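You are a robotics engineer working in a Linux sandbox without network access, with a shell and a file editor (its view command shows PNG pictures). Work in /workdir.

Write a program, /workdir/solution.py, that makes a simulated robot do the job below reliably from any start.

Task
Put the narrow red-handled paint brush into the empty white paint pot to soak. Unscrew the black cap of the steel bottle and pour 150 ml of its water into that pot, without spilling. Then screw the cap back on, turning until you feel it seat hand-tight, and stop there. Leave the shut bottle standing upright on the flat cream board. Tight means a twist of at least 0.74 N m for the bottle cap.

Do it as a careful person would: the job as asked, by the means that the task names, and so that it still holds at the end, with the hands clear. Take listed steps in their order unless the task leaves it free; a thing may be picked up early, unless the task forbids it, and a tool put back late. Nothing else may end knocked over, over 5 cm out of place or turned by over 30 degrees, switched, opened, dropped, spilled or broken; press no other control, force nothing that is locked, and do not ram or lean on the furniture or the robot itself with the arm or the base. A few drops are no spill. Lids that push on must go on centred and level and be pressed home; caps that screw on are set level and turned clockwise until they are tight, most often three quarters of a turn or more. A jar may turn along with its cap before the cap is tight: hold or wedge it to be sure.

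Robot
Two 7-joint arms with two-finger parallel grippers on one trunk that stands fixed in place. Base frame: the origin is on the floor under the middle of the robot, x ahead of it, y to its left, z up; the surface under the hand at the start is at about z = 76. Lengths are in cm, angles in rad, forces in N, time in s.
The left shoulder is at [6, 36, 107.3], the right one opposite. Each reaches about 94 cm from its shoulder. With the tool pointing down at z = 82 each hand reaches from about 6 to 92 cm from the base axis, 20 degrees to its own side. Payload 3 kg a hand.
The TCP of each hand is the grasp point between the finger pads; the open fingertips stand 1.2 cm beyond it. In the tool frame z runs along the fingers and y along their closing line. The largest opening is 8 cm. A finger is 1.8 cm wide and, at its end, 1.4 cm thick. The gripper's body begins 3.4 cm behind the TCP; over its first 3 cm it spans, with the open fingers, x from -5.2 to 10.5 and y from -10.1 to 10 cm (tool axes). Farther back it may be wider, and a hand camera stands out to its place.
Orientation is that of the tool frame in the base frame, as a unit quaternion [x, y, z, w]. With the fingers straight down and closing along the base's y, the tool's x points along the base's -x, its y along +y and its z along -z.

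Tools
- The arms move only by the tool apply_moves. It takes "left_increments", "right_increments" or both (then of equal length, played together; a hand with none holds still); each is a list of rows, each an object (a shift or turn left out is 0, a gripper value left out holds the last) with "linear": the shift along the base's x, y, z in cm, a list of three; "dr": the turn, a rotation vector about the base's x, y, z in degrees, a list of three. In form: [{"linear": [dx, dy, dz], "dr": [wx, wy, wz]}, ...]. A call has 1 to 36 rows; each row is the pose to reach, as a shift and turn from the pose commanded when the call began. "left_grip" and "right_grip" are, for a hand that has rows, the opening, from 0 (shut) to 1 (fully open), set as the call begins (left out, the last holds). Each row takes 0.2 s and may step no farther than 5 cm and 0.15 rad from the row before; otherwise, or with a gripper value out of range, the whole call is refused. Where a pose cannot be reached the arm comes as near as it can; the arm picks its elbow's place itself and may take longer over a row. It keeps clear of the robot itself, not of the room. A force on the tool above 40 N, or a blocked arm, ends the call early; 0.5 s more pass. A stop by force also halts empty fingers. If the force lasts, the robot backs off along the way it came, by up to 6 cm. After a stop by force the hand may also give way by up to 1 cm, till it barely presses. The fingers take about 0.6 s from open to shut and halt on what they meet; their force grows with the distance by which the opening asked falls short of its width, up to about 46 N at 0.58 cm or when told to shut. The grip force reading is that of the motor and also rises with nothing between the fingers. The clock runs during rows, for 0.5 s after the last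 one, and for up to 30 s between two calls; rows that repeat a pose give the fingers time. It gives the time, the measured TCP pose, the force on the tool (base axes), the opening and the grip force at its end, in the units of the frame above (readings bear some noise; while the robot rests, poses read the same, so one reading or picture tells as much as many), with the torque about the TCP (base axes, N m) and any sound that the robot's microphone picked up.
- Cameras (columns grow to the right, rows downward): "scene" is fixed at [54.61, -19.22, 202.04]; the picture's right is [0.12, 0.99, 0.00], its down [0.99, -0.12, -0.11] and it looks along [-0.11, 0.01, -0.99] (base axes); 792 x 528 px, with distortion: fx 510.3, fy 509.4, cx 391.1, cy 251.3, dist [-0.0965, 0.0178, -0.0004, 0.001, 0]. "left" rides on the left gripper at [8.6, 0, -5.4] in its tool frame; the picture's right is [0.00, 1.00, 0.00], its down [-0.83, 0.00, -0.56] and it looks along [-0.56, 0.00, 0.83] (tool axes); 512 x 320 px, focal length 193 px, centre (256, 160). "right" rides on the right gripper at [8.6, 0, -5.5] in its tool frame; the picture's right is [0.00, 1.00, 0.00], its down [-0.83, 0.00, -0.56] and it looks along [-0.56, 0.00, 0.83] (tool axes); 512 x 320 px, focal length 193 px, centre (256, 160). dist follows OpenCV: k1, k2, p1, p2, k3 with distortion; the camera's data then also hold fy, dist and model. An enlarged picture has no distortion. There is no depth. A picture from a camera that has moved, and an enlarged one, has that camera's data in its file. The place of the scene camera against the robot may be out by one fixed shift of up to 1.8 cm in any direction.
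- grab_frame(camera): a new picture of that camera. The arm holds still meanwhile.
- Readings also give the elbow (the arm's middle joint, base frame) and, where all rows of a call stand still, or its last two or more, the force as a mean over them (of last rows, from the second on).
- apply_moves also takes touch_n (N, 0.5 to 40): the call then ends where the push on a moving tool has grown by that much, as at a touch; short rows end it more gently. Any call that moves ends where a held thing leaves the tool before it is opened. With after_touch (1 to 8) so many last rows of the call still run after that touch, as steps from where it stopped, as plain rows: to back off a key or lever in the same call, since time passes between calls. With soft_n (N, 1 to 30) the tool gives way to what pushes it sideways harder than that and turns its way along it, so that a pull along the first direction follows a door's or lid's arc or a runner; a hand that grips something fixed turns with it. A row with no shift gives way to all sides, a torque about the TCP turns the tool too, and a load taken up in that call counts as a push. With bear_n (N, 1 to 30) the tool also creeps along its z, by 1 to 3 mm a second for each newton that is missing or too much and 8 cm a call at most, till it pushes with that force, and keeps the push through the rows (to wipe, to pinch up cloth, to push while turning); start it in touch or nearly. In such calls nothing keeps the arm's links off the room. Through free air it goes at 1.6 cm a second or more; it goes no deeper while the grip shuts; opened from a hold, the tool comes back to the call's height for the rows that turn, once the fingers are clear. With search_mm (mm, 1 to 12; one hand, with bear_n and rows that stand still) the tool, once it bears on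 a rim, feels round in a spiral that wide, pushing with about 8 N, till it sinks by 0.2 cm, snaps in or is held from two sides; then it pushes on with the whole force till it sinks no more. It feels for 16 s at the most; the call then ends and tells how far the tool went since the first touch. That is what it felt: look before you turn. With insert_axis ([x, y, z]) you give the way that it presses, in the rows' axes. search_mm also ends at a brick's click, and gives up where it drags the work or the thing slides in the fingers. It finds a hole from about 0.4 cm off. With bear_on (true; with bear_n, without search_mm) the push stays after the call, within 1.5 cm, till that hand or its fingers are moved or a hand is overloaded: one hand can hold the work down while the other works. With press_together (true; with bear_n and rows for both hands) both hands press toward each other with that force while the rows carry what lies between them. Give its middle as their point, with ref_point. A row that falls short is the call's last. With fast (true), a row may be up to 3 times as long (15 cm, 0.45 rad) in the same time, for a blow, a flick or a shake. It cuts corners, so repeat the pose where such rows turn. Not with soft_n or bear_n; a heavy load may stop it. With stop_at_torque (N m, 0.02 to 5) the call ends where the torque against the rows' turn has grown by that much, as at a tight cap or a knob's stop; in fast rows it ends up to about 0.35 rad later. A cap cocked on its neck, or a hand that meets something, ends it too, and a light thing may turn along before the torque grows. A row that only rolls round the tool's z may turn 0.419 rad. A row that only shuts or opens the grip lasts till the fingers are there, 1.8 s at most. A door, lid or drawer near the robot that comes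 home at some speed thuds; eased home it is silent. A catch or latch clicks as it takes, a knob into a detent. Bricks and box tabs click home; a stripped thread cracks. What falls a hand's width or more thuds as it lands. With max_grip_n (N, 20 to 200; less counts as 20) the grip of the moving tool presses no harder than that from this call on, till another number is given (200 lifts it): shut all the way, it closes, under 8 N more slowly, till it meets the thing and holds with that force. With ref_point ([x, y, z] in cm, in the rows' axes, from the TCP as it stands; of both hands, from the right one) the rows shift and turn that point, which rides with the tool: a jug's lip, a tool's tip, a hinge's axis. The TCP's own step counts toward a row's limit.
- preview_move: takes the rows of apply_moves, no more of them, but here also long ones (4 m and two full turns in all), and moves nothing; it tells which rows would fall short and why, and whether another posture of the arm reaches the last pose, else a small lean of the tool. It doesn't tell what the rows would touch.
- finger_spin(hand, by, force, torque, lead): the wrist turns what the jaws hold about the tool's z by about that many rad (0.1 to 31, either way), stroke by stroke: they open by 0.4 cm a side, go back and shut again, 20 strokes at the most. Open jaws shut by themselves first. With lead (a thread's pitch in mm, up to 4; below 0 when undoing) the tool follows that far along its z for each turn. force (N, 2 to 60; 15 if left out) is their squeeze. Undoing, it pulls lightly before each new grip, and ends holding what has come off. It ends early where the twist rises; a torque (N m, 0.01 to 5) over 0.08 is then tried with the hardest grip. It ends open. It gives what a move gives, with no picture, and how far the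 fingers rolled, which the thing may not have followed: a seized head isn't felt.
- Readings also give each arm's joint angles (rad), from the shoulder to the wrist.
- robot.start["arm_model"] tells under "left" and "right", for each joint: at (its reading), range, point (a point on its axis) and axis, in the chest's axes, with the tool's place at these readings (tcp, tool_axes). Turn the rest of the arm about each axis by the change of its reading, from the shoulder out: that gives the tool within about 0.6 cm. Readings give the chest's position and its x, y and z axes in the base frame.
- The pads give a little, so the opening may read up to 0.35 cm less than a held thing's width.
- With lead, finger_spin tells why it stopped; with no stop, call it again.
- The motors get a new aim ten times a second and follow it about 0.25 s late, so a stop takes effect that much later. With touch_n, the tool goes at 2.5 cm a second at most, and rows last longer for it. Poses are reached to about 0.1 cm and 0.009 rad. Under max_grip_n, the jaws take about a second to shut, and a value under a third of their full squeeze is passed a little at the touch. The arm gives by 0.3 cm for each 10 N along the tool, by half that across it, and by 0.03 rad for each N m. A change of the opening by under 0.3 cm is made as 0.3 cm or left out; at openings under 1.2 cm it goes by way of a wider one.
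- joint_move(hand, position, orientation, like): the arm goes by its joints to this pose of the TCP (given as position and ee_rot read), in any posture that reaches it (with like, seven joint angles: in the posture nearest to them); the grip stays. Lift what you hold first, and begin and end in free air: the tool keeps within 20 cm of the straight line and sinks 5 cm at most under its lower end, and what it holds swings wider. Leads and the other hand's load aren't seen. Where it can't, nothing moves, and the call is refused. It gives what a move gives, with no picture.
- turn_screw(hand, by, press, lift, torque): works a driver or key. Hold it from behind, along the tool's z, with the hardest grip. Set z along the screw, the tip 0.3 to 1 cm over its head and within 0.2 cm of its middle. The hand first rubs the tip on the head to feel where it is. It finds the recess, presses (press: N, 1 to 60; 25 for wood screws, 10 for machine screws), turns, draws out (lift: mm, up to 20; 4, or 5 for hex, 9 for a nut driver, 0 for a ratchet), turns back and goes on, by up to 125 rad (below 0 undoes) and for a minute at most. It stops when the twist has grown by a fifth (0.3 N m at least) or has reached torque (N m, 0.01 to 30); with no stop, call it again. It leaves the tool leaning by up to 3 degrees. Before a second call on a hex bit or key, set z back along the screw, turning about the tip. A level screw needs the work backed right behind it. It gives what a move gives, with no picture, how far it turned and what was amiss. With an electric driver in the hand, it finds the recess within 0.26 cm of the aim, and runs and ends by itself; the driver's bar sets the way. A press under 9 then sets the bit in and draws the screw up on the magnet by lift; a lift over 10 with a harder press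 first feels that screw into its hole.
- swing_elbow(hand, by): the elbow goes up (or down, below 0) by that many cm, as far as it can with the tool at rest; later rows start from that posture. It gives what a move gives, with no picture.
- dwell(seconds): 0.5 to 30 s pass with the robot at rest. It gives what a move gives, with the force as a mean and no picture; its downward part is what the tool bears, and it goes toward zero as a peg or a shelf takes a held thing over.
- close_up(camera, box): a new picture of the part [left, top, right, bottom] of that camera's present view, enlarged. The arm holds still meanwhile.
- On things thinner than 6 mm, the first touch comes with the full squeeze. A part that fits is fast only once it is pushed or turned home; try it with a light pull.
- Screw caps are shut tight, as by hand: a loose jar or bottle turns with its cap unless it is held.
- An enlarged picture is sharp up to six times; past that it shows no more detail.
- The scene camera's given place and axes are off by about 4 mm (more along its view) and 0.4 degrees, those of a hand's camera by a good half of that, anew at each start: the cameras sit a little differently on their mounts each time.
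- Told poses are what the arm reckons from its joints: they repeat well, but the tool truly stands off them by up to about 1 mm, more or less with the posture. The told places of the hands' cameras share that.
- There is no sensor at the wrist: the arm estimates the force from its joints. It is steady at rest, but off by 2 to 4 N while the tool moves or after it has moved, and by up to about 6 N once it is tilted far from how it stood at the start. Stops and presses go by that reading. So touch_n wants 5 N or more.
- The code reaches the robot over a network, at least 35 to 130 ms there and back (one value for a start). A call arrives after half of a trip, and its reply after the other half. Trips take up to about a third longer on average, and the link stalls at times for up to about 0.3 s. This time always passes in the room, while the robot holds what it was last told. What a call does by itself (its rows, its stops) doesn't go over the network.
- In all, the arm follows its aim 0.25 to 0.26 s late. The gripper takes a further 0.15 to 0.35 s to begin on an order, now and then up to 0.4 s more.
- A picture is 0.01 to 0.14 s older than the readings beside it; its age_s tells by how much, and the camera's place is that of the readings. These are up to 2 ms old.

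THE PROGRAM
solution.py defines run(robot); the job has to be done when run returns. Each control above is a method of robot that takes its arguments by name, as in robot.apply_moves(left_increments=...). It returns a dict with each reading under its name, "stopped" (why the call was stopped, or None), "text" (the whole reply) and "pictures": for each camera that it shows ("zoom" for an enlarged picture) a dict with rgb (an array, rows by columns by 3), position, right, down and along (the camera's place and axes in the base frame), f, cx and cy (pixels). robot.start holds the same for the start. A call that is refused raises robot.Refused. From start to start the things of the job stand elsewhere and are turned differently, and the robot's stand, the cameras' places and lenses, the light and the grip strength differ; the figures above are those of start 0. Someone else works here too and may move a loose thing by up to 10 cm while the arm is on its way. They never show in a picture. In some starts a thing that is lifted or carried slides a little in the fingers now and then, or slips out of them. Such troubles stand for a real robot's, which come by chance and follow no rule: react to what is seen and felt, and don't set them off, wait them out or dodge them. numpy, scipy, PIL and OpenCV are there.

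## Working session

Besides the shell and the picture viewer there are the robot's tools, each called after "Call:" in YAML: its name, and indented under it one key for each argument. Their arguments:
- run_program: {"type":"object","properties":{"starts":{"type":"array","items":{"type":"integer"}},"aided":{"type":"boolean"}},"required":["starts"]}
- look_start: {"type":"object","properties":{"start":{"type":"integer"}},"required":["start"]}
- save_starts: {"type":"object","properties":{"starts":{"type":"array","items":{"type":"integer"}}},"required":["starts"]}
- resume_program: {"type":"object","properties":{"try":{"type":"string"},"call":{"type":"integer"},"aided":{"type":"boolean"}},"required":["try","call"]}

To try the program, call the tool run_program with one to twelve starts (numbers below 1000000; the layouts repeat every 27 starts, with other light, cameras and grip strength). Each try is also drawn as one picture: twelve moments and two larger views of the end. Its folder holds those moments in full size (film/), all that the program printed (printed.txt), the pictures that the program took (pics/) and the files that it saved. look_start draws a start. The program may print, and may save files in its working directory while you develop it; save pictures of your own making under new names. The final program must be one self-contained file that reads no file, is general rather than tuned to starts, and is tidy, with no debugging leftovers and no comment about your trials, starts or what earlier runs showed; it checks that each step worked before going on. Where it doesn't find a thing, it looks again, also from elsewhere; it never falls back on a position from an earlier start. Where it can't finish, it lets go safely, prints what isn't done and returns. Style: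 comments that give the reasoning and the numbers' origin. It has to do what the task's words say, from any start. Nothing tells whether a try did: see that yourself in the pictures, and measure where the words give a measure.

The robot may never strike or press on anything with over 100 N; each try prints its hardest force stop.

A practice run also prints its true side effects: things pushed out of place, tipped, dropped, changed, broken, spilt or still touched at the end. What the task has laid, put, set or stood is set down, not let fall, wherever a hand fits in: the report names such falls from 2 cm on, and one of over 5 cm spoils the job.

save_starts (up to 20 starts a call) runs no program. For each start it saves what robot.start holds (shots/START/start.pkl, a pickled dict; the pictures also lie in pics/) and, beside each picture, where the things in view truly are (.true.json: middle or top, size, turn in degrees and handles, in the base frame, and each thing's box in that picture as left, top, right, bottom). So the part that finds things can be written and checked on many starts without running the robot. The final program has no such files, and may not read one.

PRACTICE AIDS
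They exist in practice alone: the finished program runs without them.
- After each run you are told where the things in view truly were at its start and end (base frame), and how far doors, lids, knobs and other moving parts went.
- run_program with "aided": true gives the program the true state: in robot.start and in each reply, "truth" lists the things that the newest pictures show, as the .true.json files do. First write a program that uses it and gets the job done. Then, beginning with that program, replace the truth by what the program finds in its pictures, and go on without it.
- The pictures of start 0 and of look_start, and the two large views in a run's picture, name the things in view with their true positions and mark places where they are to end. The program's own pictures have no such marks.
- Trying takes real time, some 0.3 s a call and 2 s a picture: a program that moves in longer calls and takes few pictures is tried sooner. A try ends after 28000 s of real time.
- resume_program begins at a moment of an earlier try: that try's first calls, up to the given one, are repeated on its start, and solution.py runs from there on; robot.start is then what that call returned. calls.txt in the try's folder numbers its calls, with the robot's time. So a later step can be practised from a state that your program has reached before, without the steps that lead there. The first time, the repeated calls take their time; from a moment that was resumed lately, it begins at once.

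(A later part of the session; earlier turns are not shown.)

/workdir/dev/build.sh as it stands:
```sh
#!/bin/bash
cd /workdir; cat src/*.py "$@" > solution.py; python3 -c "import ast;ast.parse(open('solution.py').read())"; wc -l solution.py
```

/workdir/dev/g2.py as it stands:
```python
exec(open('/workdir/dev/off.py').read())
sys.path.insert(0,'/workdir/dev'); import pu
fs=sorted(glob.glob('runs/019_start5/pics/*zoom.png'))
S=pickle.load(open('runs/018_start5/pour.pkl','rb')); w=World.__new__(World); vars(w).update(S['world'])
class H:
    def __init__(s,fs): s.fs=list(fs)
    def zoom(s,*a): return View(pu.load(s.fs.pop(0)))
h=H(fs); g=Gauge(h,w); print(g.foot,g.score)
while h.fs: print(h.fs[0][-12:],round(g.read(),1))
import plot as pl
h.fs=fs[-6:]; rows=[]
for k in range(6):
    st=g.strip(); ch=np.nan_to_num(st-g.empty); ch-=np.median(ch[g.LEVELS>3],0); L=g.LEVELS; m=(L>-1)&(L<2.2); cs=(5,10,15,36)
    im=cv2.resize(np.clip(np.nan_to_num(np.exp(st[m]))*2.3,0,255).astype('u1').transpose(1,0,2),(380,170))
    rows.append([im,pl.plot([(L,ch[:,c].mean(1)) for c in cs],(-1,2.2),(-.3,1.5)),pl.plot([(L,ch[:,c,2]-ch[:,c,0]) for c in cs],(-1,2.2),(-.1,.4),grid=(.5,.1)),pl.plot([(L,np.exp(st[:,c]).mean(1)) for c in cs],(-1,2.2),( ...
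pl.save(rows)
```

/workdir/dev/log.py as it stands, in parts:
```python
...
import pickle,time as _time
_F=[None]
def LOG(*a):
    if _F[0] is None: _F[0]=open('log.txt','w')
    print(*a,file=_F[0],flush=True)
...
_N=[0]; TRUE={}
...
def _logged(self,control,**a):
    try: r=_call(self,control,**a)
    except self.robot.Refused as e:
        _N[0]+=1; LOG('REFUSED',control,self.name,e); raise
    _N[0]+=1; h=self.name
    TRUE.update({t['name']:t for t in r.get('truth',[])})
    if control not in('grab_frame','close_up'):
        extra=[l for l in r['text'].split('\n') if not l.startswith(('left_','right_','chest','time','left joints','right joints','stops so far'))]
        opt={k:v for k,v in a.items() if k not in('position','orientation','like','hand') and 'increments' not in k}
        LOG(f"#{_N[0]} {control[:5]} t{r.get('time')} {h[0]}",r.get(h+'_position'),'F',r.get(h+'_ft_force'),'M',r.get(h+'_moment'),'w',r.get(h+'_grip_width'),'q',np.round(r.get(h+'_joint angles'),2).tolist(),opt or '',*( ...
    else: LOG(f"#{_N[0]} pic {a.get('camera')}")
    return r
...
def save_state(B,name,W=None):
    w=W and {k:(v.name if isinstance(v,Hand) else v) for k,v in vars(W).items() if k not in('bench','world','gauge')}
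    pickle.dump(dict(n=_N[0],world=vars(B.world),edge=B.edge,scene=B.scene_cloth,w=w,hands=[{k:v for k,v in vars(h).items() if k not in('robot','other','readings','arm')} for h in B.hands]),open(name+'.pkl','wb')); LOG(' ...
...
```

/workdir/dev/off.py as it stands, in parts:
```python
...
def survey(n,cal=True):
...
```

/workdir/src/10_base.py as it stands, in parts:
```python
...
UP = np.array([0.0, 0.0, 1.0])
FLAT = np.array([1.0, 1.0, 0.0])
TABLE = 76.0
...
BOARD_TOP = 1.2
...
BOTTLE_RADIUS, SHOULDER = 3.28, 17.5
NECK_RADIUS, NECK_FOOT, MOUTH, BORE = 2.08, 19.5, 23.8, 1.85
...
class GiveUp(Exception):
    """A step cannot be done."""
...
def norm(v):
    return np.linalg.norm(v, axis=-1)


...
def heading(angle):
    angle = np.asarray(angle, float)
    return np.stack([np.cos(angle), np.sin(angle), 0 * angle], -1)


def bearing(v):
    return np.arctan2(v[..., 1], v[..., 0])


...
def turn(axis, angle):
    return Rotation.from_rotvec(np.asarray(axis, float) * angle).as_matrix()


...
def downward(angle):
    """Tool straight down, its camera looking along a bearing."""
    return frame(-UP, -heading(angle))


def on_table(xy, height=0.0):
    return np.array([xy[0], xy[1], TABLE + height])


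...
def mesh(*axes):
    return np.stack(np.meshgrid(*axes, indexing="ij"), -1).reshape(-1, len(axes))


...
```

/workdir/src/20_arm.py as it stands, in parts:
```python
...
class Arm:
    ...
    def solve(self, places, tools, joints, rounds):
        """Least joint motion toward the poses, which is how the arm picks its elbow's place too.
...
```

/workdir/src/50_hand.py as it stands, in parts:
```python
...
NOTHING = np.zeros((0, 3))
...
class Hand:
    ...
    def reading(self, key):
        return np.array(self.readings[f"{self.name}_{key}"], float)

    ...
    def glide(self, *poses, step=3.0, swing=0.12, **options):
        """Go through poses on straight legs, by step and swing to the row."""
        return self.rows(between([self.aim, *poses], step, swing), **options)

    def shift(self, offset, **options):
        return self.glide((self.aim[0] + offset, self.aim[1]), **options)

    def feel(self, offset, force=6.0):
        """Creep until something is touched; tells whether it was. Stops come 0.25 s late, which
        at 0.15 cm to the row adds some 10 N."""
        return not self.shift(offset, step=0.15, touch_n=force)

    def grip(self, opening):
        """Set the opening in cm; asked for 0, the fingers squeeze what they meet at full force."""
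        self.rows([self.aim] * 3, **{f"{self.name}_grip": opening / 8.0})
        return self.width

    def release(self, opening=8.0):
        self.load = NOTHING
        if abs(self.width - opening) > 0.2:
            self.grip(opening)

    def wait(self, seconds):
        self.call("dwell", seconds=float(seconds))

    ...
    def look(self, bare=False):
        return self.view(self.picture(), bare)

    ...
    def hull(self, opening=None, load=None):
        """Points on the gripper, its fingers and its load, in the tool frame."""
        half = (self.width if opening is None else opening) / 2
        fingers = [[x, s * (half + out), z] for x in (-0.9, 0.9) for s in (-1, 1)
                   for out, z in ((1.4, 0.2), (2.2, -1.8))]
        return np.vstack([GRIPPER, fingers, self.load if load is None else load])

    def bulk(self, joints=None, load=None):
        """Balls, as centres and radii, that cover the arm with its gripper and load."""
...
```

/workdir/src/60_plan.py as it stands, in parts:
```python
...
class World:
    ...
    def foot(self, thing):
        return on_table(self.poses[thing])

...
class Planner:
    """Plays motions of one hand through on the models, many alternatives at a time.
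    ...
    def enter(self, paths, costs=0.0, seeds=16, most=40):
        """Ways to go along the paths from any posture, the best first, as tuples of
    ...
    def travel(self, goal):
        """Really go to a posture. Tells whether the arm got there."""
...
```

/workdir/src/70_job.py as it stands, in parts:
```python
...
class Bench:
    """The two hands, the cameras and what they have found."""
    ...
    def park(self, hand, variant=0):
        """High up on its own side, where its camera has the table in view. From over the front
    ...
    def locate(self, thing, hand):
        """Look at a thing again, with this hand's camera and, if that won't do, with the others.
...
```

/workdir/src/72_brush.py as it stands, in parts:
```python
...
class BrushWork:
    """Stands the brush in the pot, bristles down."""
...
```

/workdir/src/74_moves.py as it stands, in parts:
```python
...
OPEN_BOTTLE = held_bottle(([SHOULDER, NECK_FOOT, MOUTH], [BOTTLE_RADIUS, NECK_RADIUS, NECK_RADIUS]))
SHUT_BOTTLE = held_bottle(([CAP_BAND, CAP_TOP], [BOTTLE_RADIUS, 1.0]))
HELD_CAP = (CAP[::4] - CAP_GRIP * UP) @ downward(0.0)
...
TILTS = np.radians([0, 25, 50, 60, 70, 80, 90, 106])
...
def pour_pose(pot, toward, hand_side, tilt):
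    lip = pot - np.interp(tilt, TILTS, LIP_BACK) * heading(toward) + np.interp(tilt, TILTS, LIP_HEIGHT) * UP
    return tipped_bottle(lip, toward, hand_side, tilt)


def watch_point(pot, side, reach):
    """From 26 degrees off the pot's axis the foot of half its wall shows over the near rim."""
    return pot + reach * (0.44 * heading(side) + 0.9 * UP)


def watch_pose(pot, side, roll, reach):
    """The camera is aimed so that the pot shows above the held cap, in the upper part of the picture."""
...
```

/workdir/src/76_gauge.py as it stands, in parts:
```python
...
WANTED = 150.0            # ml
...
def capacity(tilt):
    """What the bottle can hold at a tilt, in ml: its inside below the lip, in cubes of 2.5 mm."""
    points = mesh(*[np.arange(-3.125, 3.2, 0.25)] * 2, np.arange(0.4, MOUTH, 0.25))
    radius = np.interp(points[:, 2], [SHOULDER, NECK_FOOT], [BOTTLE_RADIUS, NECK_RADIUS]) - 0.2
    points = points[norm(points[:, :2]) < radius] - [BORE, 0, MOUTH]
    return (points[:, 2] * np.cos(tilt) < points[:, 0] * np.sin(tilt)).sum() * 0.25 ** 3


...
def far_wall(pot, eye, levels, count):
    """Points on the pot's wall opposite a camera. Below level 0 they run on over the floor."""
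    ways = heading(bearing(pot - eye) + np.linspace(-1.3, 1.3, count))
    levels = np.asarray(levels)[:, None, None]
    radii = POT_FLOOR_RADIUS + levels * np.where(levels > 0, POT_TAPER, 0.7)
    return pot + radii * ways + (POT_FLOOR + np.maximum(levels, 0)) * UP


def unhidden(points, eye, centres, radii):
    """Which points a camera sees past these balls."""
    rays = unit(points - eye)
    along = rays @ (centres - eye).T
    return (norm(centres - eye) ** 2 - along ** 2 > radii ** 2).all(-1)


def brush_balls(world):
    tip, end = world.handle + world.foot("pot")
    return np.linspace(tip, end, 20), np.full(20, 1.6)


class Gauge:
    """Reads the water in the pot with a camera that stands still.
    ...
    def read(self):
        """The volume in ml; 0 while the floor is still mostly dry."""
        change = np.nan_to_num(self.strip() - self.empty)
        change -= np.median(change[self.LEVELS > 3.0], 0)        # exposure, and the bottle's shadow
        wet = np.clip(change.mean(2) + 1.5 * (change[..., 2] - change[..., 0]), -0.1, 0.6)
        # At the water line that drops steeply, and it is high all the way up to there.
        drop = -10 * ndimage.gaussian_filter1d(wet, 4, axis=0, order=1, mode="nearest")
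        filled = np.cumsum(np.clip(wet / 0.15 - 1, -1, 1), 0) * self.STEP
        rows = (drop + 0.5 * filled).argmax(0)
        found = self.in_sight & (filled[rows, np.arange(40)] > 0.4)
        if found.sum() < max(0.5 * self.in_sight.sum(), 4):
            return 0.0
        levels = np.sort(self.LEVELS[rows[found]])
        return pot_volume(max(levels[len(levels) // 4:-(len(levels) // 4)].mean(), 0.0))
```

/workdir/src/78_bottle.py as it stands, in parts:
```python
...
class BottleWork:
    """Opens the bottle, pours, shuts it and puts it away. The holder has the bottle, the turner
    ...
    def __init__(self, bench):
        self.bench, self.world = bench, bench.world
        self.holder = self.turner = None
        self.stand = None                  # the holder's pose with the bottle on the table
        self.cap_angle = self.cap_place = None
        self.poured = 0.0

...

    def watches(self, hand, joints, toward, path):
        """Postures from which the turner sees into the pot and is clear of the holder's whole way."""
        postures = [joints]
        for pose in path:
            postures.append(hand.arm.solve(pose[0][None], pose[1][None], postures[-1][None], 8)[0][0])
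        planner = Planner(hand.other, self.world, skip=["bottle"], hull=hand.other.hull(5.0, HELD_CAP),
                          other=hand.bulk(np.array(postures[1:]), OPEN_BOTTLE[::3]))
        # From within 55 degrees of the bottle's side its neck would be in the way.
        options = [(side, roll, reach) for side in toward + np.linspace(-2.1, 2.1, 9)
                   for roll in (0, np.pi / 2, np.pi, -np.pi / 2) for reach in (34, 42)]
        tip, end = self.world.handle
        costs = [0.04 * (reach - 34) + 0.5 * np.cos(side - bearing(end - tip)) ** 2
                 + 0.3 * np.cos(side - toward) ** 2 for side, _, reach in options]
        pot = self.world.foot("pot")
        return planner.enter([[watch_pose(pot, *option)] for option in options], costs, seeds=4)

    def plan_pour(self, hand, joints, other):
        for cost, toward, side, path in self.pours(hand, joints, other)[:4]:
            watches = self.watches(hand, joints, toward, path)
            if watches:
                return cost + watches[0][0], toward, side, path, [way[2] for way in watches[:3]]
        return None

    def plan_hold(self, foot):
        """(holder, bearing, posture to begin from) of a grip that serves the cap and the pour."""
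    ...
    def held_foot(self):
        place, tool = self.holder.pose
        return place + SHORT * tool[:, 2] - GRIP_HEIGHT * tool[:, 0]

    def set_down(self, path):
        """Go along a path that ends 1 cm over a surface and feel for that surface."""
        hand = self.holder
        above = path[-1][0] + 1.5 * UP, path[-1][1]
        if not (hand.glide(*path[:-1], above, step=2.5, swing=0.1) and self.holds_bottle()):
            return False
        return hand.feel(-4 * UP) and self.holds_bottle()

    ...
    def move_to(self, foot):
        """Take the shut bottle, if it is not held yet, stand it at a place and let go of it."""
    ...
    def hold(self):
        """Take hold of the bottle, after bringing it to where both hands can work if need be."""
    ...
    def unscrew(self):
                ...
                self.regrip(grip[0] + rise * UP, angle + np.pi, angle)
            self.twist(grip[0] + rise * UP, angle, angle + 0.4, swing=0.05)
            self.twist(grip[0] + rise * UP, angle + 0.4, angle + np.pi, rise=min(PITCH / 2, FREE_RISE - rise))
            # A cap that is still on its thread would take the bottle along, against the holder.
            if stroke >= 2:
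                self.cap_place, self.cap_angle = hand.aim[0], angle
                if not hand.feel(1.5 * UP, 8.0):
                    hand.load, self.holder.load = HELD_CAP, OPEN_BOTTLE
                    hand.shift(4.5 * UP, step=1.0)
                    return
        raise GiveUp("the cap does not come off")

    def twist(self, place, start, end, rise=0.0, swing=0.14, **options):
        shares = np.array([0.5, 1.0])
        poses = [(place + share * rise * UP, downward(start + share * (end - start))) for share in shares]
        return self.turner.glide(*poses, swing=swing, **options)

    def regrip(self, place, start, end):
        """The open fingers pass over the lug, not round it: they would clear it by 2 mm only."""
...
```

View /workdir/dev/v.png

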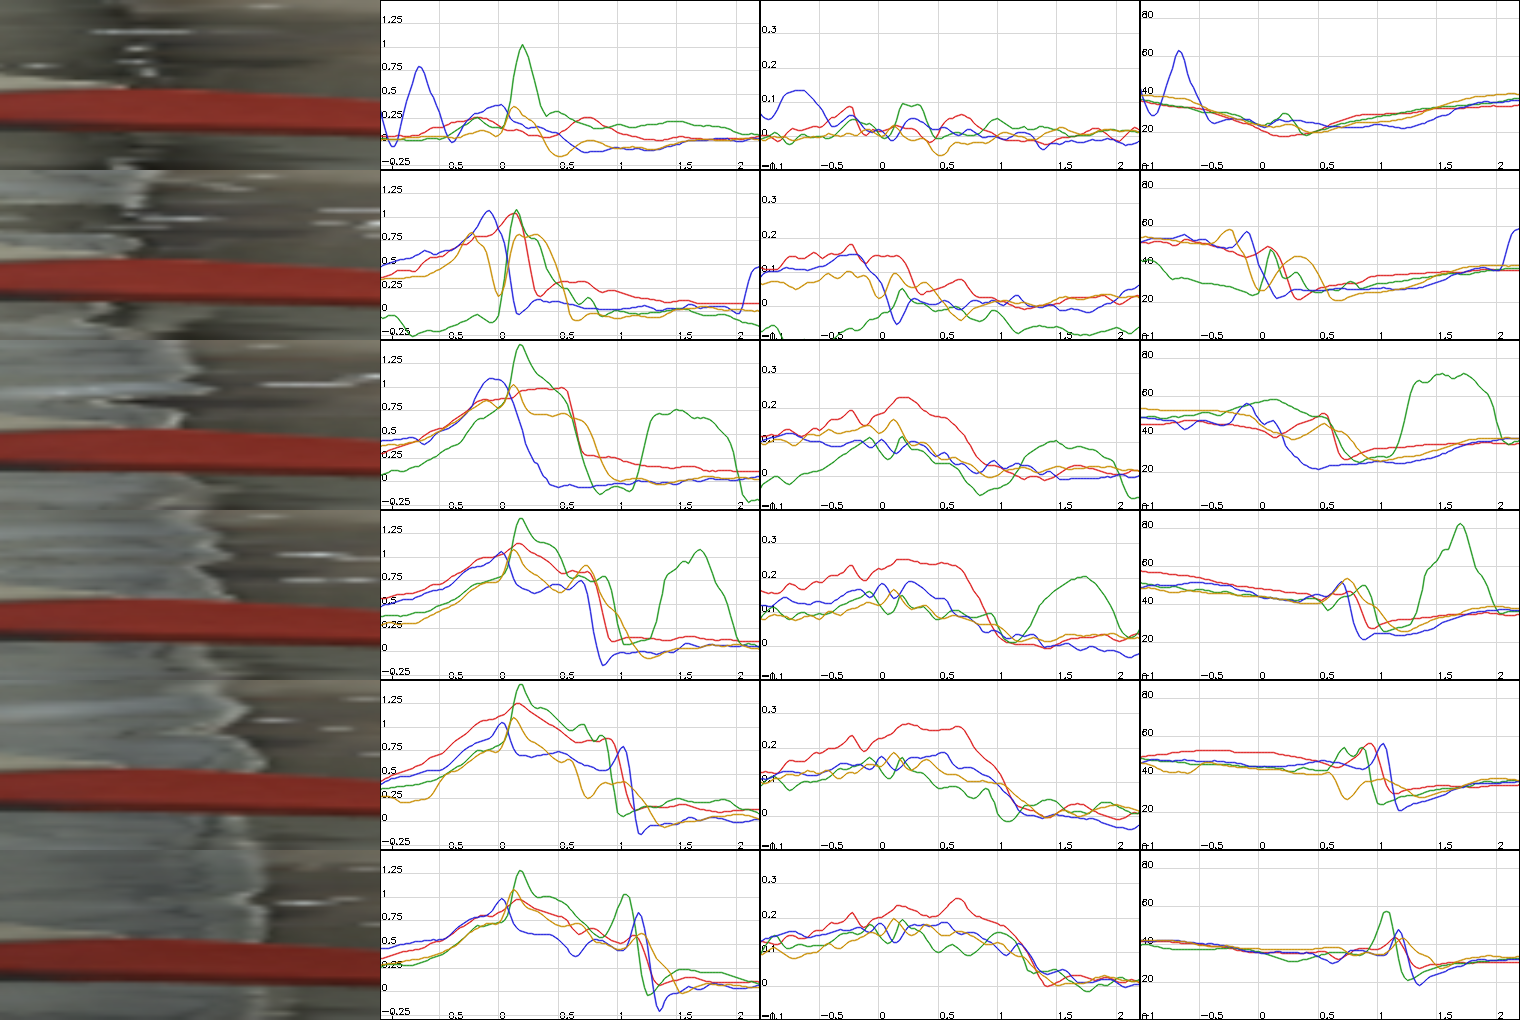

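```bash
cd /workdir && python3 - <<'E'
s=open('src/76_gauge.py').read()
s=s.replace("wet = np.clip(change.mean(2) + 1.5 * (change[..., 2] - change[..., 0]), -0.1, 0.6)","wet = np.clip(change.mean(2) + change[..., 2] - change[..., 0], -0.1, 0.9)")
s=s.replace("filled = np.cumsum(np.clip(wet / 0.15 - 1, -1, 1), 0) * self.STEP\n        rows = (drop + 0.5 * filled).argmax(0)","filled = np.cumsum(np.clip(wet / 0.2 - 1, -1, 1), 0) * self.STEP\n        rows = (drop + 0.3 * filled).argmax(0)")
open('src/76_gauge.py','w').write(s)

s=open('src/78_bottle.py').read()
a=s.index("    def watches"); b=s.index("    def plan_pour")
s=s[:a]+'''    def watches(self, hand, joints, toward, path):
        """Postures from which the turner sees into the pot and is clear of the holder's whole way."""
        postures = [joints]
        for pose in path:
            postures.append(hand.arm.solve(pose[0][None], pose[1][None], postures[-1][None], 8)[0][0])
        planner = Planner(hand.other, self.world, skip=["bottle"], hull=hand.other.hull(5.0, HELD_CAP),
                          other=hand.bulk(np.array(postures[1:]), OPEN_BOTTLE[::3]), margin=2.5)
        pot, poses, costs = self.world.foot("pot"), [], []
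        in_the_way = [np.concatenate(parts) for parts in
                      zip(hand.bulk(np.array(postures[-3:]), OPEN_BOTTLE), brush_balls(self.world))]
        for side, reach in mesh(toward + np.linspace(-2.1, 2.1, 13), [34, 42]):
            eye = watch_point(pot, side, reach)
            seen = unhidden(far_wall(pot, eye, [0.0, 2.0], 20), eye, *in_the_way).all(0).mean()
            for roll in (0, np.pi / 2, np.pi, -np.pi / 2) if seen > 0.4 else ():
                poses.append(watch_pose(pot, side, roll, reach))
                # The cap is better not held right over the pot, in case it should slip.
                costs.append(3 * (1 - seen) + 0.04 * (reach - 34) + 0.1 * max(12 - norm((poses[-1][0] - pot)[:2]), 0))
        return planner.enter([[pose] for pose in poses], costs, seeds=4) if poses else []

'''+s[b:]
s=s.replace("""                    hand.shift(4.5 * UP, step=1.0)
                    return""","""                    hand.shift(6.5 * UP, step=1.0)
                    self.cap_joints = hand.joints
                    hand.look(); hand.zoom(foot + MOUTH * UP, 3.0)
                    return""")
s=s.replace("self.cap_angle = self.cap_place = None","self.cap_angle = self.cap_place = self.cap_joints = None")
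s+='''    def screw_on(self):
        hand = self.turner
        place, angle = self.cap_place, self.cap_angle
        if not Planner(hand, self.world).travel(self.cap_joints):
            raise GiveUp("the cap cannot be brought back to the bottle")
        hand.look(); hand.zoom(self.held_foot() + MOUTH * UP, 3.0)
        hand.glide((place + 2 * UP, downward(angle + np.pi)), step=1.5)
        hand.feel(-3 * UP)
        LOG('cap seat', hand.pose[0] - place)
        hand.load, self.holder.load = NOTHING, SHUT_BOTTLE
        for stroke in range(8):
            if stroke:
                self.regrip(place * FLAT + hand.pose[0] * UP, angle, angle + np.pi)
            if not self.twist(hand.aim[0], angle + np.pi, angle, swing=0.04, bear_n=6.0, stop_at_torque=0.3):
                break
        for _ in range(30):
            hand.wait(0.6)
            LOG('tighten', stroke, bearing(-hand.pose[1][:, 0]) - angle, hand.reading('moment')[2], self.holder.reading('moment')[2])
            if hand.reading("moment")[2] > 1.05:
                break
            hand.glide((hand.aim[0], turn(UP, -0.015) @ hand.aim[1]))
        hand.look()
        hand.release()
        LOG('released', hand.reading('moment')[2], self.holder.reading('moment')[2])
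        hand.shift(9 * UP, step=2.0)

    # ---- the water

    def pour(self):
        hand, watcher = self.holder, self.turner
        plan = self.plan_pour(hand, hand.joints, (NOTHING, []))
        if plan is None:
            raise GiveUp("the pot is out of reach")
        _, toward, side, path, watches = plan
        if not any(Planner(watcher, self.world).travel(joints) for joints in watches):
            raise GiveUp("cannot look into the pot")
        self.bench.locate("pot", watcher)
        gauge = Gauge(watcher, self.world)
        pot = gauge.foot * FLAT + TABLE * UP
        LOG('gauge', gauge.foot, gauge.score, gauge.in_sight.mean(), toward, side)
        tilt = TILTS[2]

        def tip_to(goal, swing):
            nonlocal tilt
            steps = np.linspace(tilt, goal, int(abs(goal - tilt) / 0.1) + 2)[1:]
            tilt = goal
            return hand.glide(*[pour_pose(pot, toward, side, step) for step in steps], step=2.5, swing=swing)

        hand.glide(*path[:6], step=2.5, swing=0.1)
        tilts = np.radians(np.arange(50, 96))
        rooms = np.array([capacity(t) for t in tilts])
        history = []
        while not DRY:
            now, volume = self.holder.readings["time"], gauge.read()
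            history.append((now, volume))
            times, volumes = np.array(history[-4:]).T
            rate = max(np.polyfit(times, volumes, 1)[0], 0) if len(times) > 1 else 0.0
            LOG('pour', now, round(np.degrees(tilt), 1), round(volume, 1), round(rate, 1))
            if volume and len(history) % 2:
                watcher.zoom(pot + 9 * UP, 13)
            if volume + 0.9 * rate > WANTED or tilt >= TILTS[-1]:
                break
            wanted = np.clip((WANTED - volume) / 3, SLOWEST, 18)
            room = np.interp(tilt, tilts, rooms) - 0.9 * max(2 * wanted - rate, 0)
            goal = np.interp(-room, -rooms, tilts) if room > rooms[-1] else np.inf
            tip_to(min(goal, tilt + 0.05, TILTS[-1]), 0.06)
        if not DRY:
            tip_to(max(tilt - 0.25, TILTS[2]), 0.13)
            for _ in range(4):
                LOG('calm', self.holder.readings["time"], gauge.read())
                hand.wait(0.7)
        tip_to(TILTS[2], 0.1)
        hand.glide(*path[4:2:-1], step=2.5, swing=0.1)
        LOG('final', gauge.read()); watcher.look()
        self.path = path

    def put_back(self):
        hand = self.holder
        LOG('down', self.set_down([*self.path[2::-1], (self.stand[0] + UP, self.stand[1])]), hand.pose[0] - self.stand[0])
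        hand.grip(2 * BOTTLE_RADIUS + 0.8)
        hand.glide(self.stand)
        hand.grip(0.0)

    def put_away(self):
        bench = self.bench
        bench.park(self.turner)
        bench.locate("board", self.turner)
        LOG('moved', self.move_to(on_table(self.world.poses["board"], BOARD_TOP)))
        for hand in bench.hands:
            bench.park(hand)


'''
open('src/78_bottle.py','w').write(s)

s=open('dev/log.py').read()
s=s.replace('''LOG(f"#{_N[0]} {control[:5]} t{r.get('time')} {h[0]}"''','''LOG(f"#{_N[0]} {control[:5]} t{r.get('time')} R{int(_time.time()-_T0)} {h[0]}"''').replace("_F=[None]","_F=[None]; _T0=_time.time(); DRY=False; SLOWEST=5")
s=s.replace('''    else: LOG(f"#{_N[0]} pic {a.get('camera')}")''','''        for hh in (self,):
            for nm in ('steel bottle','bottle cap','narrow paint brush'):
                t=[t for t in r.get('truth',[]) if t['name']==nm]
                if t and len(hh.load) and norm(np.array(t[0]['centre'])-hh.pose[0])<10: LOG('    held',nm[-6:],hh.pose[1].T@(t[0]['centre']-hh.pose[0]),'tilt',t[0].get('tilt'),round(np.degrees(np.arccos(np.abs(hh.pose[1][2,[0,2]]).max()))))
    else: LOG(f"#{_N[0]} pic {a.get('camera')} R{int(_time.time()-_T0)}")''')
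open('dev/log.py','w').write(s)
E
python3 dev/g2.py | tail -6 | tr '\n' ' '
cat > dev/t4.py <<'E'
def run(robot):
    global SLOWEST,DRY
    B=Bench(robot)
    key=int(abs(robot.start['left_position'][0]*100))
    LOG('key',key,robot.start['left_position'])
    try:
        B.survey(["pot","bottle","board","brush"]); BrushWork(B).run(); save_state(B,'brush')
        W=BottleWork(B); W.hold(); save_state(B,'hold',W); W.unscrew(); save_state(B,'open',W)
        W.pour(); save_state(B,'poured',W); W.put_back(); save_state(B,'back',W); W.screw_on(); save_state(B,'shut',W); W.put_away()
    except GiveUp as e: print('GIVEUP',e)
E
cat > dev/o1.py <<'E'
exec(open('/workdir/dev/off.py').read())
for n in map(int,sys.argv[1:]):
    B,T,views=bench(n); w=B.world; pot=w.foot('pot'); side=bearing(pot-B.right.arm.shoulder)
    w.handle=np.array([-4*heading(side)+0.9*UP,10*heading(side)+17*UP]); del w.poses['brush']
    W=BottleWork(B); t=time.time(); p=W.plan_hold(w.foot('bottle'))
    print(n,round(time.time()-t,1),p and (p[0].name,round(np.degrees(p[1]))),flush=True)
E
python3 dev/o1.py 0 1 2 3 5 6 7 8 9 10 11 12
```

```text
122_zoom.png 0.0 125_zoom.png 37.1 129_zoom.png 66.0 132_zoom.png 77.3 136_zoom.png 98.5 139_zoom.png 117.8 0 4.8 ('right', 120)
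1 2.9 ('right', 100)
2 3.7 ('right', 140)
3 6.3 ('right', 100)
5 6.5 ('right', 80)
6 5.5 ('right', 80)
7 3.6 ('right', 140)
8 4.3 ('right', 100)
9 13.1 None
10 3.9 ('right', 100)
11 5.0 ('right', 80)
12 5.3 ('right', 160)
```

```bash
cd /workdir && dev/build.sh dev/log.py dev/t4.py
```

```text
1829 solution.py
```

Call:
run_program:
  starts: [5,0,1,6]
  aided: true

```text
start 5: the program crashed; ended at 179 s after 150 calls; force stops 0; side effects: flask is still touched; flask/cap is still touched; picture: runs/020_start5/film.png
truly, at the start (base frame, cm): narrow paint brush middle [29.8, -1.5, 76.7], turned 7.0 degrees; paint pot middle [55.5, 13.8, 82.0], turned -60.0 degrees; steel bottle middle [49.5, -14.0, 87.9], turned 73.0 degrees; sample board middle [43.8, -36.6, 76.6], turned -110.0 degrees; bottle cap middle [49.7, -13.4, 100.5], turned 73.0 degrees
truly, at the end (base frame, cm): narrow paint brush middle [56.7, 15.6, 84.6], turned -123.0 degrees; paint pot middle [55.5, 13.8, 82.0], turned -60.0 degrees; steel bottle middle [49.5, -14.2, 87.9], turned 82.0 degrees; sample board middle [43.8, -36.6, 76.6], turned -110.0 degrees; bottle cap middle [66.4, 21.0, 100.0], turned 145.0 degrees; wide paint brush middle [80.9, 16.9, 76.7], turned -86.0 degrees; tin lid middle [54.0, 48.0, 88.8], turned -75.0 degrees; lid middle [71.0, 49.0, 84.8], turned -80.0 degrees; pole grip middle [92.5, 25.0, 77.9], slid to -0.0 (shut 0.0, open 36.0); wall filler tub middle [71.0, 49.0, 80.5], turned -80.0 degrees; navy paint tin middle [54.0, 48.0, 82.2], turned -75.0 degrees; carrier bag middle [82.7, -28.2, 77.1]; extension pole middle [92.5, 40.0, 78.1], turned 0.0 degrees; masking tape middle [100.0, 32.0, 77.2], turned -90.0 degrees;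 pole locking collar middle [92.5, 49.8, 78.2], turned to 0.0 degrees (shut 0.0, open 90.0)
truly, parts that move: pole grip slides from 0 (shut) to 360 (open) mm: -0 at the start, -0 to -0 on the way, -0 at the end; pole locking collar turns from 0 (shut) to 90 (open) degrees: 0 at the start, 0 to 0 on the way, 0 at the end
solution.py:1778: RuntimeWarning: invalid value encountered in arccos
  if t and len(hh.load) and norm(np.array(t[0]['centre'])-hh.pose[0])<10: LOG('    held',nm[-6:],hh.pose[1].T@(t[0]['centre']-hh.pose[0]),'tilt',t[0].get('tilt'),round(np.degrees(np.arccos(np.abs(hh.pose[1][2,[0,2]]).max()))))
Traceback (most recent call last):
  File "solution.py", line 1828, in run
    W.pour(); save_state(B,'poured',W); W.put_back(); save_state(B,'back',W); W.screw_on(); save_state(B,'shut',W); W.put_away()
                                        ~~~~~~~~~~^^
  File "solution.py", line 1744, in put_back
    hand.grip(0.0)
    ~~~~~~~~~^^^^^
  File "solution.py", line 721, in grip
    self.rows([self.aim] * 3, **{f"{self.name}_grip": opening / 8.0})
    ~~~~~~~~~^^^^^^^^^^^^^^^^^^^^^^^^^^^^^^^^^^^^^^^^^^^^^^^^^^^^^^^^
  File "solution.py", line 697, in rows
    reply = self.call("apply_moves", **{f"{self.name}_increments": rows}, **options)
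  File "solution.py", line 1778, in _logged
    if t and len(hh.load) and norm(np.array(t[0]['centre'])-hh.pose[0])<10: LOG('    held',nm[-6:],hh.pose[1].T@(t[0]['centre']-hh.pose[0]),'tilt',t[0].get('tilt'),round(np.degrees(np.arccos(np.abs(hh.pose[1][2,[0,2]]).max()))))
                                                                                                                                                                    ~~~~~^^^^^^^^^^^^^^^^^^^^^^^^^^^^^^^^^^^^^^^^^^^^^^^^^^^^^^^^^^
ValueError: cannot convert float NaN to integer

start 0: the program crashed; ended at 183 s after 150 calls; force stops 0; side effects: flask is still touched; flask/cap is still touched; picture: runs/020_start0/film.png
truly, at the start (base frame, cm): narrow paint brush middle [29.3, 7.4, 76.7], turned 105.0 degrees; paint pot middle [54.7, 7.4, 82.0], turned 52.0 degrees; steel bottle middle [31.7, -15.2, 87.9], turned 153.0 degrees; sample board middle [69.8, -47.2, 76.6], turned 106.0 degrees; bottle cap middle [31.1, -14.9, 100.5], turned 153.0 degrees; wide paint brush middle [85.9, 25.2, 76.7], turned -86.0 degrees
truly, at the end (base frame, cm): narrow paint brush middle [56.6, 8.6, 84.7], turned -149.0 degrees; paint pot middle [54.7, 7.4, 82.0], turned 52.0 degrees; steel bottle middle [69.2, -4.8, 90.7], turned 83.0 degrees; sample board middle [69.8, -47.2, 76.6], turned 106.0 degrees; bottle cap middle [40.5, 4.7, 99.4], turned 150.0 degrees; carrier bag middle [87.7, -23.2, 77.2]; wide paint brush middle [85.9, 25.2, 76.7], turned -86.0 degrees
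truly, parts that move: pole grip slides from 0 (shut) to 360 (open) mm: -0 at the start, -0 to -0 on the way, -0 at the end
solution.py:1778: RuntimeWarning: invalid value encountered in arccos
  if t and len(hh.load) and norm(np.array(t[0]['centre'])-hh.pose[0])<10: LOG('    held',nm[-6:],hh.pose[1].T@(t[0]['centre']-hh.pose[0]),'tilt',t[0].get('tilt'),round(np.degrees(np.arccos(np.abs(hh.pose[1][2,[0,2]]).max()))))
Traceback (most recent call last):
  File "solution.py", line 1828, in run
    W.pour(); save_state(B,'poured',W); W.put_back(); save_state(B,'back',W); W.screw_on(); save_state(B,'shut',W); W.put_away()
    ~~~~~~^^
  File "solution.py", line 1735, in pour
    hand.glide(*path[4:2:-1], step=2.5, swing=0.1)
    ~~~~~~~~~~^^^^^^^^^^^^^^^^^^^^^^^^^^^^^^^^^^^^
  File "solution.py", line 709, in glide
    return self.rows(between([self.aim, *poses], step, swing), **options)
           ~~~~~~~~~^^^^^^^^^^^^^^^^^^^^^^^^^^^^^^^^^^^^^^^^^^^^^^^^^^^^^
  File "solution.py", line 697, in rows
    reply = self.call("apply_moves", **{f"{self.name}_increments": rows}, **options)
  File "solution.py", line 1778, in _logged
    if t and len(hh.load) and norm(np.array(t[0]['centre'])-hh.pose[0])<10: LOG('    held',nm[-6:],hh.pose[1].T@(t[0]['centre']-hh.pose[0]),'tilt',t[0].get('tilt'),round(np.degrees(np.arccos(np.abs(hh.pose[1][2,[0,2]]).max()))))
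                                                                                                                                                                    ~~~~~^^^^^^^^^^^^^^^^^^^^^^^^^^^^^^^^^^^^^^^^^^^^^^^^^^^^^^^^^^
ValueError: cannot convert float NaN to integer

start 1: the program ran to its end; ended at 176 s after 164 calls; force stops 0; side effects: none; picture: runs/020_start1/film.png
truly, at the start (base frame, cm): narrow paint brush middle [28.1, 25.1, 76.7], turned -109.0 degrees; paint pot middle [65.8, 27.5, 82.0], turned 106.0 degrees; steel bottle middle [40.2, -16.6, 87.9], turned -128.0 degrees; sample board middle [61.0, -38.5, 76.6], turned 16.0 degrees; bottle cap middle [39.8, -17.1, 100.5], turned -128.0 degrees; tin lid middle [59.0, 53.0, 88.8], turned -75.0 degrees
truly, at the end (base frame, cm): narrow paint brush middle [28.1, 25.1, 76.7], turned -109.0 degrees; paint pot middle [65.8, 27.5, 82.0], turned 106.0 degrees; steel bottle middle [40.2, -16.6, 87.9], turned -128.0 degrees; sample board middle [61.0, -38.5, 76.6], turned 16.0 degrees; bottle cap middle [39.8, -17.1, 100.5], turned -128.0 degrees
GIVEUP the brush does not stay in the pot

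start 6: the program crashed; ended at 171 s after 148 calls; force stops 0; side effects: flask is still touched; flask/cap is still touched; picture: runs/020_start6/film.png
truly, at the start (base frame, cm): narrow paint brush middle [58.8, 22.6, 76.7], turned -154.0 degrees; paint pot middle [73.7, 3.9, 82.0], turned -45.0 degrees; steel bottle middle [64.8, -13.6, 87.9], turned -47.0 degrees; sample board middle [62.1, -36.8, 76.6], turned 168.0 degrees; bottle cap middle [65.2, -14.1, 100.5], turned -47.0 degrees
truly, at the end (base frame, cm): narrow paint brush middle [75.6, 5.0, 84.6], turned -150.0 degrees; paint pot middle [73.7, 3.9, 82.0], turned -45.0 degrees; steel bottle middle [64.7, -13.6, 90.5], turned -48.0 degrees; sample board middle [62.1, -36.8, 76.6], turned 168.0 degrees; bottle cap middle [60.9, 10.5, 99.2], turned 143.0 degrees; tin lid middle [79.0, 48.0, 88.8], turned -75.0 degrees
truly, parts that move: pole grip slides from 0 (shut) to 360 (open) mm: -0 at the start, -0 to -0 on the way, -0 at the end
solution.py:1778: RuntimeWarning: invalid value encountered in arccos
  if t and len(hh.load) and norm(np.array(t[0]['centre'])-hh.pose[0])<10: LOG('    held',nm[-6:],hh.pose[1].T@(t[0]['centre']-hh.pose[0]),'tilt',t[0].get('tilt'),round(np.degrees(np.arccos(np.abs(hh.pose[1][2,[0,2]]).max()))))
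Traceback (most recent call last):
  File "solution.py", line 1828, in run
    W.pour(); save_state(B,'poured',W); W.put_back(); save_state(B,'back',W); W.screw_on(); save_state(B,'shut',W); W.put_away()
                                        ~~~~~~~~~~^^
  File "solution.py", line 1741, in put_back
    LOG('down', self.set_down([*self.path[2::-1], (self.stand[0] + UP, self.stand[1])]), hand.pose[0] - self.stand[0])
                ~~~~~~~~~~~~~^^^^^^^^^^^^^^^^^^^^^^^^^^^^^^^^^^^^^^^^^^^^^^^^^^^^^^^^^^
  File "solution.py", line 1791, in g
    t=_time.process_time(); r=f(*a,**k); s=repr(r).replace('\n',' ').replace('array','').replace('np.float64','').replace('  ',' ')
                              ~^^^^^^^^
  File "solution.py", line 1545, in set_down
    if not (hand.glide(*path[:-1], above, step=2.5, swing=0.1) and self.holds_bottle()):
            ~~~~~~~~~~^^^^^^^^^^^^^^^^^^^^^^^^^^^^^^^^^^^^^^^^
  File "solution.py", line 709, in glide
    return self.rows(between([self.aim, *poses], step, swing), **options)
           ~~~~~~~~~^^^^^^^^^^^^^^^^^^^^^^^^^^^^^^^^^^^^^^^^^^^^^^^^^^^^^
  File "solution.py", line 697, in rows
    reply = self.call("apply_moves", **{f"{self.name}_increments": rows}, **options)
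  File "solution.py", line 1778, in _logged
    if t and len(hh.load) and norm(np.array(t[0]['centre'])-hh.pose[0])<10: LOG('    held',nm[-6:],hh.pose[1].T@(t[0]['centre']-hh.pose[0]),'tilt',t[0].get('tilt'),round(np.degrees(np.arccos(np.abs(hh.pose[1][2,[0,2]]).max()))))
                                                                                                                                                                    ~~~~~^^^^^^^^^^^^^^^^^^^^^^^^^^^^^^^^^^^^^^^^^^^^^^^^^^^^^^^^^^
ValueError: cannot convert float NaN to integer
```

```bash
cd /workdir; sed -i "s/round(np.degrees(np.arccos(np.abs(hh.pose\[1\]\[2,\[0,2\]\]).max()))))/round(np.degrees(np.arccos(min(1,np.abs(hh.pose[1][2,[0,2]]).max())))))/" dev/log.py; for n in 5 0 6; do echo == $n; grep -E "^(gauge|pour|calm|final|down|cap|STATE)" runs/020_start$n/log.txt | cut -c1-110 | sed 's/^pour //' | tr '\n' '|'; echo; grep -E "^#" runs/020_start$n/log.txt | grep -v pic | awk '{print $3,$4}' | awk 'NR%5==0' | tr '\n' ' '; echo; done; echo; cut -c1-180 runs/020_start1/log.txt | head -45
```

```text
== 5
STATE brush 32|STATE hold 41|cap [ 49.37 -13.9   75.98] [ 49.49 -14.03  75.98] 0.36771473354763456 1.308996938995747|STATE open 68|gauge [55.64 13.98 76.11] 0.8 0.775 2.443460952792061 -1|131.1 50.0 0.0 0.0|132.2 52.9 0.0 0.0|133.1 55.7 0.0 0.0|133.9 58.6 0.0 0.0|134.8 61.5 0.0 0.0|135.7 64.3 0.0 0.0|136.7 67.2 0.0 0.0|137.6 70.1 0.0 0.0|138.5 72.9 0.0 0.0|139.4 75.4 0.0 0.0|140.2 77.4 0.0 0.0|141.1 78.8 0.0 0.0|142.0 80.1 0.0 0.0|142.9 81.3 0.0 0.0|143.8 82.4 0.0 0.0|144.7 83.6 0.0 0.0|145.6 84.7 0.0 0.0|146.5 85.9 0.0 0.0|147.4 87.1 0.0 0.0|148.3 88.3 0.0 0.0|149.2 90.1 0.0 0.0|150.0 91.1 70.0 23.6|150.9 91.7 67.4 31.2|151.9 92.0 87.6 28.2|152.8 92.4 96.0 10.5|153.8 95.3 107.4 13.4|154.7 98.2 147.9 20.4|calm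 156.1 160.8812311549004|calm 157.4 170.80353547241495|calm 158.8 170.80353547241495|calm 160.2 170.86429690498647|final 166.74959539345738|STATE poured 145|down True [-0.07  0.07  0.03]|
t13.1 R26 t21.2 R42 t28.9 R62 t44.2 R91 t59.0 R121 t70.2 R145 t83.3 R189 t90.9 R214 t102.9 R258 t115.4 R303 t125.1 R340 t134.8 R382 t139.4 R400 t143.8 R438 t148.3 R486 t152.8 R567 t158.8 R647 t169.7 R694 
== 0
STATE brush 35|STATE hold 45|cap [ 31.55 -15.42  76.06] [ 31.2  -15.47  76.06] 0.21897786458333332 1.9198621771937623|STATE open 75|gauge [54.38  7.2  76.22] 0.8666666666666667 0.7 2.443460952792061 -1|143.6 50.0 0.0 0.0|144.8 52.9 0.0 0.0|145.8 55.7 0.0 0.0|146.8 58.6 0.0 0.0|147.8 61.5 0.0 0.0|148.7 64.3 0.0 0.0|149.8 67.2 0.0 0.0|150.8 70.1 0.0 0.0|151.9 72.9 0.0 0.0|152.9 75.4 0.0 0.0|153.9 77.4 0.0 0.0|154.9 78.8 0.0 0.0|155.9 80.1 0.0 0.0|156.9 81.3 0.0 0.0|157.9 82.4 0.0 0.0|158.9 83.6 0.0 0.0|159.9 84.7 0.0 0.0|160.9 85.9 0.0 0.0|161.9 87.1 0.0 0.0|162.9 88.3 0.0 0.0|163.9 90.1 29.4 8.8|165.1 90.8 59.8 19.9|166.1 91.5 79.2 24.8|167.2 92.0 85.7 17.3|168.4 93.3 102.5 12.2|169.5 96.1 122.7 12.9|170.5 99.0 150.7 19.4|calm 172.0 160.02774555304129|calm 173.6 167.78726349768297|calm 175.1 168.11101325004068|calm 176.6 168.11101325004068|
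t12.1 R23 t20.4 R39 t30.0 R59 t45.4 R90 t61.5 R120 t73.5 R143 t81.3 R163 t94.0 R203 t102.0 R226 t114.1 R264 t127.2 R304 t143.6 R360 t148.7 R379 t153.9 R397 t158.9 R438 t163.9 R500 t169.5 R600 t176.6 R664 
== 6
STATE brush 36|STATE hold 45|cap [ 64.66 -13.36  76.  ] [ 64.51 -13.57  76.  ] 0.35327120886908636 4.537856055185257|STATE open 71|gauge [73.56  4.06 76.26] 0.8777777777777778 0.7 2.443460952792061 -1|131.4 50.0 0.0 0.0|132.6 52.9 0.0 0.0|133.5 55.7 0.0 0.0|134.4 58.6 0.0 0.0|135.5 61.5 0.0 0.0|136.5 64.3 0.0 0.0|137.4 67.2 0.0 0.0|138.3 70.1 0.0 0.0|139.3 72.9 0.0 0.0|140.2 75.4 0.0 0.0|141.2 77.4 0.0 0.0|142.1 78.8 0.0 0.0|143.0 80.1 0.0 0.0|144.0 81.3 0.0 0.0|144.9 82.4 0.0 0.0|145.8 83.6 0.0 0.0|146.8 84.7 0.0 0.0|147.7 85.9 0.0 0.0|148.7 87.1 0.0 0.0|149.6 88.3 0.0 0.0|150.5 90.1 7.5 2.4|151.6 91.0 56.2 18.9|152.5 91.9 83.9 30.9|153.6 92.1 94.0 28.1|154.5 92.6 102.3 15.1|155.6 94.2 114.7 9.9|156.5 97.1 141.9 15.9|calm 157.9 151.5522834061086|calm 159.4 160.70820762285626|calm 160.8 151.89727977385388|calm 162.3 160.01621363273117|final 150.5175342632493|STATE poured 147|
t12.7 R25 t20.9 R40 t28.2 R56 t43.8 R89 t58.0 R116 t69.3 R137 t79.5 R170 t90.5 R209 t103.0 R256 t115.7 R301 t131.4 R365 t136.5 R386 t141.2 R406 t145.8 R443 t150.5 R503 t155.6 R596 t162.3 R664 

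  <table_edges 0.0s ((24.0), (111.0))
key 5331 [53.31, 25.22, 117.76]
#1 joint t2.5 R3 l [36.12, 27.2, 127.74] F [0.1, 0.5, -0.3] M [-0.16, -0.08, 0.09] w 8.01 q [0.11, -0.7, 0.02, 2.18, 0.22, 1.73, 0.2] 
#2 joint t4.6 R6 r [36.0, -35.25, 127.83] F [-0.4, -0.6, 0.1] M [0.05, -0.12, -0.01] w 8.01 q [-0.02, -0.7, -0.06, 2.17, 0.16, 1.78, 0.01] 
#3 pic left R7
  <camera_error 0.2s (([-0.04, -0.04, -0.16]), np.float32(0.55914015))
#4 pic right R8
  <camera_error 0.2s (([ 0.28, 0.04, -0.36]), np.float32(0.5226539))
#5 pic scene R10
  find pot 3 [65.44 27.29  0.  ] 0.83 err [-0.36 -0.21] 
  find bottle 3 [ 39.9  -16.72   0.  ] 0.83 err [-0.3  -0.12] 
  find board 3 [ 60.86 -38.52   0.27] 0.86 err [-0.14 -0.02] 
  find brush 3 [28.09 25.17  4.39] 0.91 err [-0.01  0.07] 0.6
  <table_edges 0.0s ((24.0), (110.0))
  <plan 0.2s None
#6 joint t9.3 R20 r [38.6, -33.1, 120.56] F [-0.5, -0.8, 1.1] M [0.02, -0.15, 0.0] w 8.01 q [0.15, -0.57, -0.09, 2.24, 0.05, 1.7, -0.01] 
#7 joint t11.5 R23 r [34.79, 9.21, 92.11] F [-0.4, -0.7, -0.2] M [0.17, -0.08, 0.0] w 8.01 q [0.94, 0.27, 0.1, 2.09, -0.16, 0.99, 0.04] 
#8 joint t12.8 R25 r [26.93, 21.88, 88.48] F [-0.5, -0.2, 1.4] M [0.05, -0.01, 0.02] w 8.01 q [1.09, 0.45, 0.14, 1.96, -0.09, 0.74, 0.04] 
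#9 apply t14.5 R28 r [26.96, 21.87, 88.49] F [-0.5, -0.1, 1.6] M [0.02, -0.01, 0.02] w 4.99 q [1.09, 0.45, 0.14, 1.96, -0.09, 0.74, 0.04] {'right_grip': 0.625}
#10 pic right R28
  find brush 1 [28.14 25.76  4.38] 0.68 err [0.04 0.66] -0.1
#11 pic left R30
  find brush 2 [27.86 24.93  4.39] 0.66 err [-0.24 -0.17] 0.3
#12 pic scene R32
  find brush 3 [27.86 24.93  4.39] 0.66 err [-0.24 -0.17] 0.3
#13 apply t16.7 R34 r [26.96, 21.87, 88.5] F [-0.5, 0.1, 1.5] M [0.03, 0.0, 0.01] w 4.99 q [1.09, 0.45, 0.14, 1.96, -0.09, 0.74, 0.04] 
  <pick 1.1s False
#14 apply t18.2 R36 r [26.97, 21.87, 88.49] F [-0.5, 0.0, 1.6] M [0.03, -0.01, 0.01] w 8.01 q [1.09, 0.45, 0.14, 1.96, -0.09, 0.74, 0.04] {'right_grip': 1.0}
#15 joint t19.4 R37 r [37.87, 7.77, 93.9] F [-0.9, 0.4, 0.5] M [-0.08, -0.05, 0.04] w 8.01 q [0.93, 0.23, 0.04, 2.1, -0.1, 0.97, -0.02] 
#16 joint t21.6 R41 r [38.45, -32.28, 119.79] F [0.2, -0.9, 1.1] M [0.06, -0.12, 0.08] w 8.01 q [0.03, -0.53, 0.02, 2.23, 0.08, 1.74, -0.05] 
#17 joint t23.0 R43 r [36.03, -35.24, 127.8] F [-0.1, -0.8, -0.2] M [0.12, -0.08, -0.02] w 8.01 q [-0.19, -0.69, 0.04, 2.16, 0.22, 1.8, -0.07] 
#18 pic left R44
#19 pic right R45
#20 pic scene R46
  find pot 3 [65.43 27.27  0.  ] 0.82 err [-0.37 -0.23] 
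  <find_leaning_brush 0.0s (([[63.93, 27.27, 77. ],    [75.77, 27.27, 95.19]]), (-5.551115123125783e-18))
#21 pic left R48
#22 pic right R49
#23 pic scene R50
  find brush 3 [28.1  25.13  4.39] 0.9 err [-0.    0.03] 0.6
  find pot 3 [65.42 27.31  0.  ] 0.82 err [-0.38 -0.19] 
  find bottle 3 [ 39.93 -16.75   0.  ] 0.83 err [-0.27 -0.15] 
  <table_edges 0.0s ((24.0), (110.0))
  <plan 0.2s None
#24 joint t27.4 R56 r [38.43, -33.73, 120.72] F [-0.9, 0.1, 0.7] M [0.01, -0.15, 0.1] w 8.01 q [0.01, -0.57, -0.0, 2.24, 0.1, 1.72, -0.08] 
```

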